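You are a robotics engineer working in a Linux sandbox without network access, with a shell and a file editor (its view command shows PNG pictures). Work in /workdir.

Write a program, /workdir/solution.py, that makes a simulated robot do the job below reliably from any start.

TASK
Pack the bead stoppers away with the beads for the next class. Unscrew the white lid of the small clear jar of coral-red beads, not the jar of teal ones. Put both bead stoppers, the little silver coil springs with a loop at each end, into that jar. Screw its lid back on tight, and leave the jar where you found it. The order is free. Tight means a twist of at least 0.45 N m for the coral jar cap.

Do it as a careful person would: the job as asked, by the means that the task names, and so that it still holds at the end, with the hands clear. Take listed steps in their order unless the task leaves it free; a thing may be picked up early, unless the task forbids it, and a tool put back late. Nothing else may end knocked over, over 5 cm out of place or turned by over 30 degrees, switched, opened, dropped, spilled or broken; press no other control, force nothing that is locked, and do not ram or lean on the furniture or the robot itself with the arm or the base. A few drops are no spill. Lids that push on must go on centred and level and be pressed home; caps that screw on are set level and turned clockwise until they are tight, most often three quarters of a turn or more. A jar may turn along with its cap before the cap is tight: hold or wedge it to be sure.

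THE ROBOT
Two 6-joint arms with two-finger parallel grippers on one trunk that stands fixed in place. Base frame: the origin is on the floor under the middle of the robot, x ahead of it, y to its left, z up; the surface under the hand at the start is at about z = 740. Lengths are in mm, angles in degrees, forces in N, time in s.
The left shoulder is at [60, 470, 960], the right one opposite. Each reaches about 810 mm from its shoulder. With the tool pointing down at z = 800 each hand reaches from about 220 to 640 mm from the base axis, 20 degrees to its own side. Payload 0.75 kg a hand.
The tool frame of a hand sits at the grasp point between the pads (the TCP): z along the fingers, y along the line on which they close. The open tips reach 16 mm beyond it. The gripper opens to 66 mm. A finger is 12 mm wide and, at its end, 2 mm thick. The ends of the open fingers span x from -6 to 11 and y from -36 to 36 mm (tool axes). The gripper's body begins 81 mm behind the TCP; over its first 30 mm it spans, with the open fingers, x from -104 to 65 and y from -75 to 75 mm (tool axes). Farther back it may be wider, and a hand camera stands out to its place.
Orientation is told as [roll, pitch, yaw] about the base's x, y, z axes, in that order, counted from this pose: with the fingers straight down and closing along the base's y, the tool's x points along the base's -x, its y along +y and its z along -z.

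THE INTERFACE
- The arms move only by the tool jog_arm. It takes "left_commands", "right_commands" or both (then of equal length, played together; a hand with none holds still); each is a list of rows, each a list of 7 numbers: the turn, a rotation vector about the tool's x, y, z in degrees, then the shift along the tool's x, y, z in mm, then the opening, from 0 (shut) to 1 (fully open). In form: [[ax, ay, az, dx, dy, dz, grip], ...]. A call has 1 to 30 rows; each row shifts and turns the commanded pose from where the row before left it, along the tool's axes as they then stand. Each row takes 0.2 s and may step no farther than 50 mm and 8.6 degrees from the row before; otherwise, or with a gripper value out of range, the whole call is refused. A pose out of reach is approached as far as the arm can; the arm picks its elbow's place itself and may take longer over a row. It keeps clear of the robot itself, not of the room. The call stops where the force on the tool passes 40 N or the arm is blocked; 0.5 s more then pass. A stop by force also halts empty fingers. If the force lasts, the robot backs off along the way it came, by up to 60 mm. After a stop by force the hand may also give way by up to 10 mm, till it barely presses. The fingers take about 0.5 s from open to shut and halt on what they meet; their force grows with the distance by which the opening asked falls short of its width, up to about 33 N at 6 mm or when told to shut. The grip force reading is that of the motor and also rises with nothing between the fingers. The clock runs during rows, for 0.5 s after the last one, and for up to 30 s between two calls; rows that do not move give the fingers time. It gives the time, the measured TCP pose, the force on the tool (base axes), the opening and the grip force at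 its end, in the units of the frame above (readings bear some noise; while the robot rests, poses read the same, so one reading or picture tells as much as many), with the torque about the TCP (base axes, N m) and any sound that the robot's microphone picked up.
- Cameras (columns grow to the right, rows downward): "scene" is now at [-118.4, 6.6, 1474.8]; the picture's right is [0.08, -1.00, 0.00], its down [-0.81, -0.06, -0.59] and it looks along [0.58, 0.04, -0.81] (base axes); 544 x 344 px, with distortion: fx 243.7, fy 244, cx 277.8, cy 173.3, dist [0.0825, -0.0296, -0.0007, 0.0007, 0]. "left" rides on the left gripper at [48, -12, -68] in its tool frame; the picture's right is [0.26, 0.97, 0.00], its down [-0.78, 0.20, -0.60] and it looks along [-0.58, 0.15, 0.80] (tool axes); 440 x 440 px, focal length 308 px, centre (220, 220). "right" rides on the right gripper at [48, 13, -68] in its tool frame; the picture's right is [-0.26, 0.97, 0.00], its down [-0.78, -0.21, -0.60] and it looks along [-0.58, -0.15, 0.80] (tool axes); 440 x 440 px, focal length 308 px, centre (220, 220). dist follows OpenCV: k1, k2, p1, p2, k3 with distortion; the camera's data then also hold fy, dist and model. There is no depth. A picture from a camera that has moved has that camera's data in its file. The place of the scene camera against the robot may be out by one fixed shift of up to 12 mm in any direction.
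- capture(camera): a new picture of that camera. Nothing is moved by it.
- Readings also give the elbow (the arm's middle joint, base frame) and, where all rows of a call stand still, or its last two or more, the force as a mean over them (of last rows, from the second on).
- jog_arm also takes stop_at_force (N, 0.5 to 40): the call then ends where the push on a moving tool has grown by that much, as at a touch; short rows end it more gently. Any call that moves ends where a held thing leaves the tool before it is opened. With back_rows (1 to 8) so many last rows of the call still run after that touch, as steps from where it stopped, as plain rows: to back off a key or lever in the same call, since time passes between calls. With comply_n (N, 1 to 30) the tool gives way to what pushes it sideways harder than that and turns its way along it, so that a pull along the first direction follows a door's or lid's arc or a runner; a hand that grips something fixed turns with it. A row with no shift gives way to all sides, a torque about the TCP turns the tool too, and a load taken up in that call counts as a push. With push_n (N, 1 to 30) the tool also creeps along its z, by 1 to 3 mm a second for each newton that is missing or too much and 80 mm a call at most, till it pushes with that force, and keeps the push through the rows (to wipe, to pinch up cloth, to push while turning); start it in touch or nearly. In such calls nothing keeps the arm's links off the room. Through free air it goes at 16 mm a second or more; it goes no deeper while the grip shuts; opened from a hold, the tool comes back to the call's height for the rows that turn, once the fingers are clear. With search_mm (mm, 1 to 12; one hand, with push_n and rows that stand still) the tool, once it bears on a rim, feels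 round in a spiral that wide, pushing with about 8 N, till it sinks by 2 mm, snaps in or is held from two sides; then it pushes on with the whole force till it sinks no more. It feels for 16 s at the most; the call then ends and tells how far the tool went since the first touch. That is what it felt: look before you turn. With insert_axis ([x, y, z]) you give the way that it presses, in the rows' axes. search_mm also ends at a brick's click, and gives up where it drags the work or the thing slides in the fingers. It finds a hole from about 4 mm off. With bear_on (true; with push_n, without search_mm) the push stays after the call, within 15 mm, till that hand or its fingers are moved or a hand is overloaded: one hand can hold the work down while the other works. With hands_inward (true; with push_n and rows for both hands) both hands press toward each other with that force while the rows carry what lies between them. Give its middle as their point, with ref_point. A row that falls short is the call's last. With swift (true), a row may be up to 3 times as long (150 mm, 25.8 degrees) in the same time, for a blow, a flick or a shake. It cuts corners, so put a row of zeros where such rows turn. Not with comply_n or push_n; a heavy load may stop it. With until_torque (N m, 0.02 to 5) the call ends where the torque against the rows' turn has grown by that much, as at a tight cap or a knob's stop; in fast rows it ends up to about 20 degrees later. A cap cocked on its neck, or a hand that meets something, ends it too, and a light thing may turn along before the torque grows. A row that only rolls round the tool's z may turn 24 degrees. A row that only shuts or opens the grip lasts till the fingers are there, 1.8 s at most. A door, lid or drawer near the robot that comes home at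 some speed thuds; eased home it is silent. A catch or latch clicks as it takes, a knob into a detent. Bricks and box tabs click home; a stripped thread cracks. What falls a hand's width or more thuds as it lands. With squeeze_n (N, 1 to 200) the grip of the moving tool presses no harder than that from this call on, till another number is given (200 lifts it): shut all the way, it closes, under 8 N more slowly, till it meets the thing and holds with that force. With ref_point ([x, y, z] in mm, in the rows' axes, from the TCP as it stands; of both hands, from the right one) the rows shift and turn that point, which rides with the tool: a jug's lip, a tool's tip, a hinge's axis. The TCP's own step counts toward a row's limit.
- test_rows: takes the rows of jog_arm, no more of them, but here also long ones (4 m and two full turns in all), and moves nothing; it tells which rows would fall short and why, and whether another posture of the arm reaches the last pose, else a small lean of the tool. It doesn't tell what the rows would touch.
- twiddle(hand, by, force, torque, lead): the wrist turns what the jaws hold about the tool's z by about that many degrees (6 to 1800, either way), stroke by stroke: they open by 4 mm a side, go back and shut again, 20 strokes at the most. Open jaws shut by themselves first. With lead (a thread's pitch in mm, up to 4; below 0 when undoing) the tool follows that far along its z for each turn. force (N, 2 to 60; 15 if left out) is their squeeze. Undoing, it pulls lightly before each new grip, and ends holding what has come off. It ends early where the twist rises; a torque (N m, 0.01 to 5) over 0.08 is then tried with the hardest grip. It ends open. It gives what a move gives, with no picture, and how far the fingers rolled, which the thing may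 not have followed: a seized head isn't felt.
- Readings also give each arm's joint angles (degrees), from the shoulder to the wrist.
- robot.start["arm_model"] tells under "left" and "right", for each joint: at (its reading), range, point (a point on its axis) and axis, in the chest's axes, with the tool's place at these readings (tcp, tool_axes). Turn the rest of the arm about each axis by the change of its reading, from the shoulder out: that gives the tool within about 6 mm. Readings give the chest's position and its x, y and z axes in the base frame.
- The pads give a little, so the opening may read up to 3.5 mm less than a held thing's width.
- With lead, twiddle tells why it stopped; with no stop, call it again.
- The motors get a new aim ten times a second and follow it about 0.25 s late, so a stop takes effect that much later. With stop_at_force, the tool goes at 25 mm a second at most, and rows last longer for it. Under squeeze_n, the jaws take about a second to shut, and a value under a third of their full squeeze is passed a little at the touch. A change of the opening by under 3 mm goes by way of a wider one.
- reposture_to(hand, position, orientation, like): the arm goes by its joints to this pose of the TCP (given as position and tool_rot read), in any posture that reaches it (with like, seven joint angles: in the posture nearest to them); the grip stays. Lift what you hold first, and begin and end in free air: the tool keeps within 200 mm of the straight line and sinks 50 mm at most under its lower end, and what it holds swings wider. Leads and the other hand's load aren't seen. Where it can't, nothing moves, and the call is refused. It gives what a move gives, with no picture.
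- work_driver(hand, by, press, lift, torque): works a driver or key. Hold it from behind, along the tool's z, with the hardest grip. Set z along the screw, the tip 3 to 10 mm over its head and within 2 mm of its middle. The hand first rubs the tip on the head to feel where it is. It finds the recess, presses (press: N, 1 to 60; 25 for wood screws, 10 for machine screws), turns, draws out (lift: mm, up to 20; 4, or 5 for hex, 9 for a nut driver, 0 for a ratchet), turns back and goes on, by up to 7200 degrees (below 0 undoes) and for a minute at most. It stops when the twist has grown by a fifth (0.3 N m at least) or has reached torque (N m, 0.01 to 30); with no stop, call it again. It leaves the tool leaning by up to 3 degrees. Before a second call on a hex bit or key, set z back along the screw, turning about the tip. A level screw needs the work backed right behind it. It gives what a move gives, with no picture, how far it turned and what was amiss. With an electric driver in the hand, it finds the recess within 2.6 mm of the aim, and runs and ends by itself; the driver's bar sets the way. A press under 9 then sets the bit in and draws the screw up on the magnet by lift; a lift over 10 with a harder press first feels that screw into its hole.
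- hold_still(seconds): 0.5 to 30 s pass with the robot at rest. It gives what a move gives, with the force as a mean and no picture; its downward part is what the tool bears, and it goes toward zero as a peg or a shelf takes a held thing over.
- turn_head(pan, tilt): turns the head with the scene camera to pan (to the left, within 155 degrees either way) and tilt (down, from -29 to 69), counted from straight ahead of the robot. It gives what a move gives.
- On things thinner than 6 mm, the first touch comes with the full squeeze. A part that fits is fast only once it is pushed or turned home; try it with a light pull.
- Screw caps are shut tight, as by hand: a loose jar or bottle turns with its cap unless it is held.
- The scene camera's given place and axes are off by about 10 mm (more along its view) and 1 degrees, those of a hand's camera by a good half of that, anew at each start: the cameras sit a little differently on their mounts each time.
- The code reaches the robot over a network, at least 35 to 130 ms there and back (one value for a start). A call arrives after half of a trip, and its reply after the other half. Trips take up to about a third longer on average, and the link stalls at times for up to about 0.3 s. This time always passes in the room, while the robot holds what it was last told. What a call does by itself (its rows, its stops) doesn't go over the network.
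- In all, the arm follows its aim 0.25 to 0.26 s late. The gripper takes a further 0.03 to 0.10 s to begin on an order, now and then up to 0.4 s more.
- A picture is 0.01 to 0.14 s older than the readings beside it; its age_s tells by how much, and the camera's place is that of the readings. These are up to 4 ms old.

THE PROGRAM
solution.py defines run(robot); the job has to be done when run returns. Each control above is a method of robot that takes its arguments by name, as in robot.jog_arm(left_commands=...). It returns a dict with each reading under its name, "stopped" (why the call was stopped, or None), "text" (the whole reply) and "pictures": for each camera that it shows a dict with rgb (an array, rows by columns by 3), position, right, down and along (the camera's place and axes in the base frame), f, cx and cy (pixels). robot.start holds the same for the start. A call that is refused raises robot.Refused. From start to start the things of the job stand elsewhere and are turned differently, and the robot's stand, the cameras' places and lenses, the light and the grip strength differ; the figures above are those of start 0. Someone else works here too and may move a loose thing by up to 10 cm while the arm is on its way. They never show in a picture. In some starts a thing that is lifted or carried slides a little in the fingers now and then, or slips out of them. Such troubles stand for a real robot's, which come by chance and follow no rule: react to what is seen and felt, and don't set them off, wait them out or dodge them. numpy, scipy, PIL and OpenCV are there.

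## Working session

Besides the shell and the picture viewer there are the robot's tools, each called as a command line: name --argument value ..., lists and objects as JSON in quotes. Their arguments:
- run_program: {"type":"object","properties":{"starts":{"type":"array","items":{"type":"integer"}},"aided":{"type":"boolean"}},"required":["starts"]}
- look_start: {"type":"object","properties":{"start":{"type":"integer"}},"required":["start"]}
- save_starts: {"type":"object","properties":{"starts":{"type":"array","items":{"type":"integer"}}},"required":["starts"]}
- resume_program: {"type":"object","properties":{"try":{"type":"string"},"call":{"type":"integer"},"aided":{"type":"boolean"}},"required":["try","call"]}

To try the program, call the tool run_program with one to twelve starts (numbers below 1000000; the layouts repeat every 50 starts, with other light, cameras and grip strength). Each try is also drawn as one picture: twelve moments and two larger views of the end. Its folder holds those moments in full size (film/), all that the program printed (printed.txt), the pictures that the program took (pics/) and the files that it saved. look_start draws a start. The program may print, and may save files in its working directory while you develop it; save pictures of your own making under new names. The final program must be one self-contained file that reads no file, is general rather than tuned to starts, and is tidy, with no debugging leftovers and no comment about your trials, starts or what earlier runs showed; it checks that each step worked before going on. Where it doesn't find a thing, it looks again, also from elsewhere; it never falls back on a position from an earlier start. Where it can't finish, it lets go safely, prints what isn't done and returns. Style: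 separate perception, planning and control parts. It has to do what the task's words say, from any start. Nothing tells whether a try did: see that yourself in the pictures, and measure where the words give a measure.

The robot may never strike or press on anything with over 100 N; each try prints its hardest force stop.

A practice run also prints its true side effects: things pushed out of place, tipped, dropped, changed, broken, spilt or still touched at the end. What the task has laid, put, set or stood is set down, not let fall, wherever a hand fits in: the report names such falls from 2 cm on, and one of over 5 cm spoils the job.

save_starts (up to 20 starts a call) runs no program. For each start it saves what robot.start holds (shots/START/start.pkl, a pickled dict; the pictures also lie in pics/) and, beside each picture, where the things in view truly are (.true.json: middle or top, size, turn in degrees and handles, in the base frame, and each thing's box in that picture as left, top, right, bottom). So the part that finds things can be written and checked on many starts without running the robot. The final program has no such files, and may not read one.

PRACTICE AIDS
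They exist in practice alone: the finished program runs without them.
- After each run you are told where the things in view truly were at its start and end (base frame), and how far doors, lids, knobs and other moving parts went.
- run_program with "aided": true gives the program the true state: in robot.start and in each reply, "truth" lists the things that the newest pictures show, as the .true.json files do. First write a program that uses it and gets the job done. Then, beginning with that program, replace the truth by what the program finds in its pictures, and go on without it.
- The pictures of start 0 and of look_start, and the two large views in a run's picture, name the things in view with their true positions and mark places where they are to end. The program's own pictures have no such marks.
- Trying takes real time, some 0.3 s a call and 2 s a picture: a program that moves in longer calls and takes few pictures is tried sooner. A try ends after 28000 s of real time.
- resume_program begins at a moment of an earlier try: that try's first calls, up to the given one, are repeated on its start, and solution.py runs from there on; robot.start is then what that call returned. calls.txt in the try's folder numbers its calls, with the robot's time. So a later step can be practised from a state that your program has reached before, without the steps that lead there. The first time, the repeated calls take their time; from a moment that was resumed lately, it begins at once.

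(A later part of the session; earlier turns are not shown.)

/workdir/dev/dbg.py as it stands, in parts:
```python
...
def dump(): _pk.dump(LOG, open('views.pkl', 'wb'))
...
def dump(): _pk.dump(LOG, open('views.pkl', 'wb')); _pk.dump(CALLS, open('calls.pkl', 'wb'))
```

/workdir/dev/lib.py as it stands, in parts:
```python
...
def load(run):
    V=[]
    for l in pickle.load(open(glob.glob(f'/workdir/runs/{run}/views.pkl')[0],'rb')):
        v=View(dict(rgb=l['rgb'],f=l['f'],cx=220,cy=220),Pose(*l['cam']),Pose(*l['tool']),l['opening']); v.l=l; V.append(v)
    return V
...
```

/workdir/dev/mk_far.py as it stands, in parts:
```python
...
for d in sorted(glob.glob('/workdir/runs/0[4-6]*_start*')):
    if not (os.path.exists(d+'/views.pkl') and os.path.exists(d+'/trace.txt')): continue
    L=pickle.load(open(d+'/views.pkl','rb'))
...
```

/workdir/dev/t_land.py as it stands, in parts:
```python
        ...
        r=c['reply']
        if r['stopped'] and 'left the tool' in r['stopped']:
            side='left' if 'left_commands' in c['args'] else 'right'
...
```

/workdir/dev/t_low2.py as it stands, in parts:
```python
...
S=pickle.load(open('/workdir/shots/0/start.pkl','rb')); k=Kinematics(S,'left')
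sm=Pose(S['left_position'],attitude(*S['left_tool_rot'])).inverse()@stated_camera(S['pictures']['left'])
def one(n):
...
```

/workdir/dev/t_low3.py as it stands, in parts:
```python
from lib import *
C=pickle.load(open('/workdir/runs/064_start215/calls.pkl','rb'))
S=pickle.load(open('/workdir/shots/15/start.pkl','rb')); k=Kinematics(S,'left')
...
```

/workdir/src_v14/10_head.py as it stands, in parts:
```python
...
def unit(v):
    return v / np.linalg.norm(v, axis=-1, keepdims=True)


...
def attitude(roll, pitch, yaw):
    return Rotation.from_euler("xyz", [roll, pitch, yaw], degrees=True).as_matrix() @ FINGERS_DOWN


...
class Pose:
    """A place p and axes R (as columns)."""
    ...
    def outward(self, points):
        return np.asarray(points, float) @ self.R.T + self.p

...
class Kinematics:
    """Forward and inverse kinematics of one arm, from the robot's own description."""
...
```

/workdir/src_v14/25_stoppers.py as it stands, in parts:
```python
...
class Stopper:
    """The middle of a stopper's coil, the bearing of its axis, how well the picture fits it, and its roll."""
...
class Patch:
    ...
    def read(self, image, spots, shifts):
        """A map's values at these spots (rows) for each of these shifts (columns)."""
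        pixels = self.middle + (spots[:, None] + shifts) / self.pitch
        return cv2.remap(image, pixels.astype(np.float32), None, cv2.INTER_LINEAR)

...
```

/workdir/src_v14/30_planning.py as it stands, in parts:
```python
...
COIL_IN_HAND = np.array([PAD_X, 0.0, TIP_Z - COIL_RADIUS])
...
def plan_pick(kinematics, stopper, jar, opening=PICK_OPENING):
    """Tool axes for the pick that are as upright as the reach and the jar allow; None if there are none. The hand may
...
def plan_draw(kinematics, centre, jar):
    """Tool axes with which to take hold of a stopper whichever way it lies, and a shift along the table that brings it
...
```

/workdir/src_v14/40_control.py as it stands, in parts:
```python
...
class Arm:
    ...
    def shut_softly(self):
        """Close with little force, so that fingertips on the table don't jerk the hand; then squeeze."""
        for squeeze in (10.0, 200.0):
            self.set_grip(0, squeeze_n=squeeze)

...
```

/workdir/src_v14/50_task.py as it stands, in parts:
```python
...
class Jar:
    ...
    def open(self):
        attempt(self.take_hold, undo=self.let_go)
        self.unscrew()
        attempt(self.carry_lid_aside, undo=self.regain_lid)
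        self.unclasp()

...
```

```bash
cd /workdir/dev; cat > t_pinch.py <<'E'
from lib import *
import re,os
rows=[]
for d in sorted(glob.glob('/workdir/runs/06[25]_start*')+sum([glob.glob(f'/workdir/runs/{a}_start*') for a in sys.argv[1:]],[])):
    if not os.path.exists(d+'/views.pkl'): continue
    V=pickle.load(open(d+'/views.pkl','rb')); C=pickle.load(open(d+'/calls.pkl','rb'))
    L=open(d+'/trace.txt').read().split('\n')
    for i,l in enumerate(L):
        m=re.match(r'(\d+) pinch st\[(.*?)\] h(\S+) r(\d+) s(\S+) op (\S+)/(\S+) v(\d+)',l)
        if not m: continue
        t=int(m[1]); st=np.array(m[2].split(),float); v=V[int(m[8])]; side=v['side']; op=float(m[6] if side=='left' else m[7])
        tool=Pose(*v['tool'])
        nxt=next(x for x in L[i+1:] if re.match(r'\d+ (pick|draw_nearer)',x))
        j=L.index(nxt,i); kind=nxt.split()[1]
        lost=any('left the tool' in x for x in L[i-3:j]) or op<4
        slant=np.degrees(np.arcsin(-tool.R[2,0])); across=np.degrees(np.arcsin(tool.R[2,1]))
        c=[c for c in C if c['reply']['time']<=t+0.6 and c['args'].get('squeeze_n')==10.0][-1]; k=C.index(c)
        P=lambda c:Pose(c['reply'][side+'_position'],v['lean']@attitude(*c['reply'][side+'_tool_rot']))
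        hov,pre,td,sh=[P(C[k+a]) for a in (-3,-2,-1,1)]
        ax=unit(tool.R[:,0]*[1,1,0]); 
        tip=lambda p:(p.outward(COIL_IN_HAND)-st)
        rows.append((slant,f"{d.split('/')[-1]:12} t{t:4} {side[0]} {kind[:4]} sl{slant:4.0f} ac{across:4.0f} r{m[4]:>3} op{op:5.1f} {'LOST' if lost else 'ok  '} along {tip(hov)@ax:5.1f} {tip(pre)@ax:5.1f} {tip(td)@ax:5.1f} {tip(sh)@ax:5.1f} z {tip(hov)[2]:5.1f} {tip(pre)[2]:5.1f} {tip(td)[2]:5.1f} {tip(sh)[2]:5.1f} v{m[8]}",lost))
rows.sort()
for r in rows:
    if abs(r[0])>=23 or r[2]: print(r[1])
for lo,hi in ((-50,-23),(-23,-8),(-8,8),(8,23),(23,33),(33,50)): print(lo,hi,sum(lo<=r[0]<hi for r in rows),sum(r[2] for r in rows if lo<=r[0]<hi))
E
python3 t_pinch.py 064
```

```text
062_start43  t 477 l pick sl -41 ac   3 r105 op  0.2 LOST along  -0.5   1.4   1.5   1.9 z  70.7  72.0  71.8  69.4 v57
062_start43  t 554 l pick sl -40 ac   1 r105 op  0.0 LOST along  -7.6  -0.9  -0.7  -0.8 z  64.4  65.4  65.4  64.7 v65
062_start43  t 515 l pick sl -40 ac   0 r242 op  0.3 LOST along -20.6 -13.9 -13.8 -12.9 z  65.9  67.8  67.8  67.7 v61
062_start9   t 413 l draw sl -35 ac   5 r 15 op  8.8 ok   along  -0.4   1.6   3.6   5.4 z  15.1  -0.6  -1.3  -2.1 v48
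062_start43  t 438 l pick sl -35 ac  -1 r242 op  0.0 LOST along  -8.7  -4.2  -4.1  -3.5 z  55.1  56.0  56.0  55.5 v53
062_start43  t 187 l pick sl -30 ac   0 r 15 op 14.4 ok   along   0.8   1.6   1.6   2.6 z  13.4   4.6  -4.4  -4.3 v24
062_start37  t 551 l pick sl -30 ac  -5 r195 op 14.2 ok   along   1.5   0.5   1.2   3.0 z  14.4  -0.0  -1.0  -1.0 v69
062_start4   t 213 l pick sl -30 ac   0 r 15 op 14.1 ok   along   2.2   1.5   0.9   2.1 z  19.2   3.9  -4.6  -4.9 v26
065_start48  t 237 l pick sl -30 ac   0 r105 op 15.8 ok   along  -0.2   0.5   1.0   2.6 z  13.4   1.0  -0.8  -0.6 v31
062_start43  t 758 r pick sl -30 ac  -0 r105 op  0.0 LOST along -16.6 -15.5 -15.3 -15.8 z  50.4  50.7  50.7  50.2 v91
062_start43  t 686 r pick sl -30 ac  -0 r105 op  0.0 LOST along -17.8 -17.8 -17.8 -17.5 z  49.8  49.8  49.8  49.6 v83
062_start43  t 652 r pick sl -30 ac  -0 r105 op  0.3 LOST along -18.1 -17.9 -17.9 -17.2 z  50.1  50.1  50.2  49.6 v79
065_start22  t 282 l draw sl -30 ac   4 r195 op 14.9 ok   along  -0.1   1.7   1.9   4.9 z  13.1   3.0   0.8   0.6 v33
062_start43  t 722 r pick sl -30 ac  -1 r105 op  0.2 LOST along -18.7 -18.6 -18.6 -17.3 z  50.4  50.4  50.4  49.6 v87
062_start22  t 277 l pick sl -30 ac   5 r 15 op  8.3 ok   along  -0.6  -0.3   0.5   2.6 z  13.3  -2.3  -2.9  -2.3 v33
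065_start37  t 336 l draw sl -30 ac  10 r 15 op 25.1 LOST along   0.7   2.0   2.4   5.5 z  14.0   2.7  -0.9  -2.4 v35
065_start15  t 372 l pick sl -29 ac -10 r 15 op 14.4 ok   along   1.3   0.6   0.2  -0.1 z  10.0  -1.6  -2.3  -2.7 v39
065_start43  t 553 l pick sl -29 ac -10 r 15 op  8.6 ok   along   0.2   1.3   3.4   4.1 z  16.3   4.8   0.0  -0.5 v68
065_start37  t 234 l pick sl -25 ac  -0 r195 op 14.2 ok   along  -0.0  -0.0   1.1   3.3 z  13.8  -1.5  -3.8  -4.0 v27
062_start43  t 976 l pick sl -25 ac  -0 r242 op  8.8 ok   along   0.0   0.3   1.2   2.6 z  15.2  -1.8  -1.9  -2.0 v115
065_start43  t 265 l pick sl -25 ac  -0 r195 op 14.5 ok   along   0.3   0.5   1.2   2.8 z  13.4   2.1  -4.3  -4.5 v32
062_start22  t 330 l pick sl -25 ac   0 r242 op 16.5 ok   along   0.2  -0.8  -0.0   0.8 z  14.6  -0.4  -2.1  -2.1 v37
065_start9   t 246 l pick sl -25 ac  -0 r195 op 14.5 ok   along   0.9  -0.1  -0.1   2.7 z  14.0  -0.9  -4.0  -3.8 v31
065_start15  t 421 l pick sl -25 ac   0 r 15 op 14.5 ok   along  -0.4   0.2   1.1   3.2 z  14.2   1.5  -2.8  -2.4 v43
065_start4   t 526 l pick sl -25 ac  -5 r195 op 14.4 ok   along   0.2  -1.1   1.3   2.1 z  15.2  -1.3  -1.2  -1.9 v54
062_start15  t 349 l pick sl -25 ac  -5 r195 op 14.3 ok   along   0.4   0.4   0.8   1.4 z  13.7  -0.3  -0.5  -0.9 v39
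065_start4   t 219 l pick sl -25 ac  -3 r 15 op 14.0 ok   along  -0.2  -0.2   1.5   3.5 z  15.0   2.5  -4.2  -4.4 v26
065_start31  t 463 l pick sl -25 ac -10 r195 op  8.6 ok   along   0.5  -1.5  -1.4  -0.5 z  14.6   0.1   0.1   0.5 v61
065_start37  t 666 l pick sl -24 ac   5 r 15 op 14.2 ok   along   0.9   0.9   0.0   1.5 z  14.1   2.7  -3.1  -3.6 v63
065_start9   t 127 l pick sl   0 ac  -0 r 15 op 14.2 LOST along  -0.2   0.8   1.1   1.7 z  13.3  -0.1  -5.6  -6.4 v19
065_start9   t 536 l draw sl  20 ac -10 r 15 op  0.2 LOST along  -0.3  -1.5  -3.3  -3.5 z  13.3   3.0   3.1   0.3 v62
065_start37  t 390 l pick sl  24 ac  10 r 15 op 14.4 ok   along   0.7  -0.9  -1.0  -1.9 z  11.9   4.6   3.2   4.1 v39
062_start31  t 227 l pick sl  25 ac   0 r 15 op 14.1 ok   along   0.9  -1.7  -3.3  -4.5 z  14.0   5.2   0.7   0.9 v30
065_start9   t 295 l pick sl  25 ac   5 r 15 op 14.2 ok   along  -0.0  -1.5  -2.4  -3.3 z  13.1   2.9   2.8   2.6 v35
065_start4   t 354 l draw sl  25 ac   0 r 15 op  0.1 LOST along  -0.0  -1.0  -1.4  -3.8 z  15.3   0.8  -2.0  -2.4 v38
065_start22  t 435 l pick sl  25 ac   0 r 15 op 14.1 ok   along  -0.5  -2.4  -1.6  -3.1 z  14.4   8.2  -3.6  -3.7 v45
065_start31  t 504 l pick sl  25 ac  -0 r 15 op 14.4 ok   along  -0.3  -0.4  -0.9  -1.4 z  15.0   1.9   1.8   1.8 v65
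065_start4   t 157 l pick sl  30 ac  -5 r 15 op 14.5 ok   along   0.4  -0.6  -2.1  -3.9 z  13.4   2.3  -3.9  -4.2 v22
062_start37  t 212 l pick sl  30 ac  -0 r105 op  7.8 ok   along   0.2  -0.6  -1.0  -2.8 z  13.1   1.6   1.6   1.6 v27
065_start22  t 387 l pick sl  30 ac   0 r105 op  9.1 ok   along  -0.4  -0.8  -2.0  -4.8 z  13.8   3.8  -1.9  -2.4 v41
065_start4   t 397 l draw sl  30 ac  -0 r 15 op 14.3 ok   along   0.3   0.9  -0.5  -2.4 z  13.7  -0.6  -2.1  -2.2 v42
062_start22  t 230 l pick sl  30 ac  -0 r 15 op 14.2 ok   along   0.1  -0.6  -1.5  -3.4 z  12.8   3.2   1.8   1.9 v29
062_start31  t 302 l pick sl  30 ac  -0 r195 op 14.4 ok   along  -1.0   1.8   1.5   0.0 z  13.8  -3.2  -5.3  -5.3 v38
065_start43  t 223 l pick sl  30 ac   0 r 15 op 14.2 ok   along  -0.9  -1.2  -1.4  -2.8 z  14.8   1.1   1.0   0.8 v28
062_start48  t 203 l pick sl  30 ac  -0 r 15 op 14.4 ok   along   0.5  -2.3  -2.8  -4.2 z  13.5   5.7   0.4   0.1 v27
065_start31  t 541 l pick sl  30 ac  -0 r 15 op 14.3 ok   along   1.1  -1.4  -1.9  -4.1 z  13.4   1.7   1.7   1.8 v69
062_start48  t 163 l pick sl  30 ac  -0 r 15 op 14.4 ok   along  -0.8  -0.6  -0.9  -1.8 z  13.9   1.1   1.1   1.0 v23
065_start4   t 482 l pick sl  30 ac  -0 r 15 op 14.5 ok   along   0.7  -1.0  -1.4  -2.6 z  13.7   2.0   2.0   2.0 v50
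065_start48  t 158 l pick sl  30 ac  -0 r 15 op 14.1 ok   along  -1.2   0.6  -0.4  -3.2 z  13.9   1.0   0.9   1.3 v23
065_start22  t 488 l pick sl  35 ac  -0 r195 op 14.1 ok   along  -1.9  -3.0  -3.4  -4.6 z  14.6   8.3  -1.5  -1.6 v49
062_start31  t 337 l pick sl  35 ac  -0 r 15 op 14.2 ok   along  -0.5  -1.0  -1.5  -2.5 z  13.8  -0.6  -0.7  -0.8 v42
062_start37  t 252 l draw sl  35 ac  -0 r 15 op  0.0 LOST along  -0.3  -1.6  -3.6  -3.7 z   4.6  -0.3  -0.1  -0.1 v31
062_start31  t 265 l pick sl  35 ac   5 r 15 op 14.0 ok   along  -0.7  -1.5  -2.2  -3.6 z  14.5   4.0   0.3  -0.1 v34
065_start15  t 227 l pick sl  35 ac   0 r 15 op  7.7 ok   along   0.4  -2.0  -2.3  -3.5 z  17.1   5.0   5.1   5.7 v27
062_start31  t 373 l pick sl  35 ac  -0 r 15 op 14.3 ok   along  -0.3  -2.0  -2.9  -5.0 z  13.6   4.3  -1.3  -1.1 v46
062_start48  t 369 l pick sl  35 ac   0 r 15 op 14.0 ok   along  -0.0  -0.1  -1.7  -3.5 z  14.1   3.7  -0.0  -0.2 v43
065_start31  t 262 l draw sl  40 ac  -0 r 15 op  0.2 LOST along  -0.7  -1.2  -2.4  -4.3 z  14.6   4.0   0.8   0.5 v31
062_start48  t 282 l pick sl  40 ac   0 r 15 op 14.2 ok   along   0.7  -1.2  -1.9  -2.2 z  13.2   0.1  -1.3  -1.2 v35
065_start37  t 519 l pick sl  40 ac   5 r 15 op 13.2 LOST along  -0.3   0.6  -0.4  -2.8 z  14.3  -1.2  -1.5  -0.3 v51
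065_start37  t 284 l draw sl  40 ac  -5 r 15 op 24.1 LOST along  -0.6  -2.2  -3.0  -3.7 z  13.5   3.9   2.5   1.7 v31
062_start9   t 372 l pick sl  40 ac  -5 r 15 op  0.2 LOST along   3.2  -0.1  -1.7  -4.6 z  11.3   0.9  -2.7  -1.6 v44
065_start37  t 562 l draw sl  40 ac  -1 r 15 op 14.2 ok   along  -0.2  -1.5  -1.6  -3.4 z  13.2   2.6  -0.1  -0.0 v55
065_start15  t 471 l pick sl  40 ac  -0 r 15 op 14.2 ok   along  -0.2  -0.8  -1.1  -2.1 z  12.9   5.4  -1.5  -1.6 v47
065_start37  t 483 l pick sl  40 ac   0 r 15 op 13.5 LOST along  -0.4   1.2   0.5  -1.9 z  14.1   1.7  -2.6  -1.5 v47
062_start48  t 324 l pick sl  40 ac  -0 r 15 op 13.9 ok   along  -0.4   0.3  -0.8  -2.6 z  13.7   2.9  -1.7  -1.5 v39
062_start48  t 243 l pick sl  40 ac  -0 r 15 op 14.0 ok   along  -0.4  -0.6  -1.4  -2.8 z  13.8   1.4  -1.9  -1.6 v31
065_start4   t 268 l draw sl  40 ac   0 r242 op 28.1 ok   along   0.5  -0.0  -1.6  -3.8 z  13.8   0.8  -2.6  -2.6 v30
065_start37  t 438 l pick sl  40 ac  -0 r 15 op 13.1 LOST along   0.6  -0.5  -1.3  -2.5 z  13.9   2.9  -2.9  -2.8 v43
-50 -23 29 9
-23 -8 2 0
-8 8 63 1
8 23 31 1
23 33 18 1
33 50 19 7
```

```bash
cd /workdir/dev; cat > t_class.py <<'E'
from lib import *
import re
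from multiprocessing import Pool
from collections import Counter
L=pickle.load(open('layouts.pkl','rb'))
S=pickle.load(open('/workdir/shots/0/start.pkl','rb')); K={s:Kinematics(S,s) for s in ('left','right')}
land=[]
for f in sorted(glob.glob('/workdir/runs/06*_start*/trace.txt')):
    n=int(f.split('_start')[1].split('/')[0])%50
    for m in re.finditer(r'OUTCOME drop \d \(\[(.*?)\]',open(f).read()):
        p=np.array(m[1].split(','),float)
        if p[2]>-100: land.append((n,p))
def sl(a): return None if a is None else round(np.degrees(np.arcsin(-a[2,0])))
def one(a):
    i,(n,p)=a; j=np.array(L[n][0]); out=[]
    for h in np.arange(0,180,45)+i*7%45:
        s=Stopper(np.r_[j[:2]+p[:2],744.6],h)
        l=sl(plan_pick(K['left'],s,j)); r=ld=rd=None
        if l is None or l>32: r=sl(plan_pick(K['right'],s,j))
        if l is None:
            ld=plan_draw(K['left'],s.centre,j) is not None
            if r is None and not ld: rd=plan_draw(K['right'],s.centre,j) is not None
        out.append((l,r,ld,rd,p[:2].tolist(),int(h)))
    return out
with Pool(2) as P: R=sum(P.map(one,list(enumerate(land))),[])
pickle.dump(R,open('class.pkl','wb'))
c=lambda x:'-' if x is None else 'steep' if x>32 else 'ok'
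print(len(land)); 
for k,v in Counter((c(l),c(r),ld,rd) for l,r,ld,rd,*_ in R).most_common(): print('L pick,R pick,L draw,R draw',k,v,f'{100*v/len(R):.1f}%')
E
time python3 t_class.py
```

```text
142
L pick,R pick,L draw,R draw ('ok', '-', None, None) 421 74.1%
L pick,R pick,L draw,R draw ('-', '-', True, None) 40 7.0%
L pick,R pick,L draw,R draw ('steep', 'ok', None, None) 33 5.8%
L pick,R pick,L draw,R draw ('-', 'ok', True, None) 23 4.0%
L pick,R pick,L draw,R draw ('-', '-', False, False) 12 2.1%
L pick,R pick,L draw,R draw ('steep', '-', None, None) 11 1.9%
L pick,R pick,L draw,R draw ('steep', 'steep', None, None) 10 1.8%
L pick,R pick,L draw,R draw ('-', 'ok', False, None) 9 1.6%
L pick,R pick,L draw,R draw ('-', '-', False, True) 7 1.2%
L pick,R pick,L draw,R draw ('-', 'steep', True, None) 2 0.4%
real	0m45.194s
user	1m21.892s
sys	0m0.156s
```

```bash
cd /workdir; ./build.sh src/50_task.py dev/dbg.py dev/trace.py
```

```text
1977 solution.py
```

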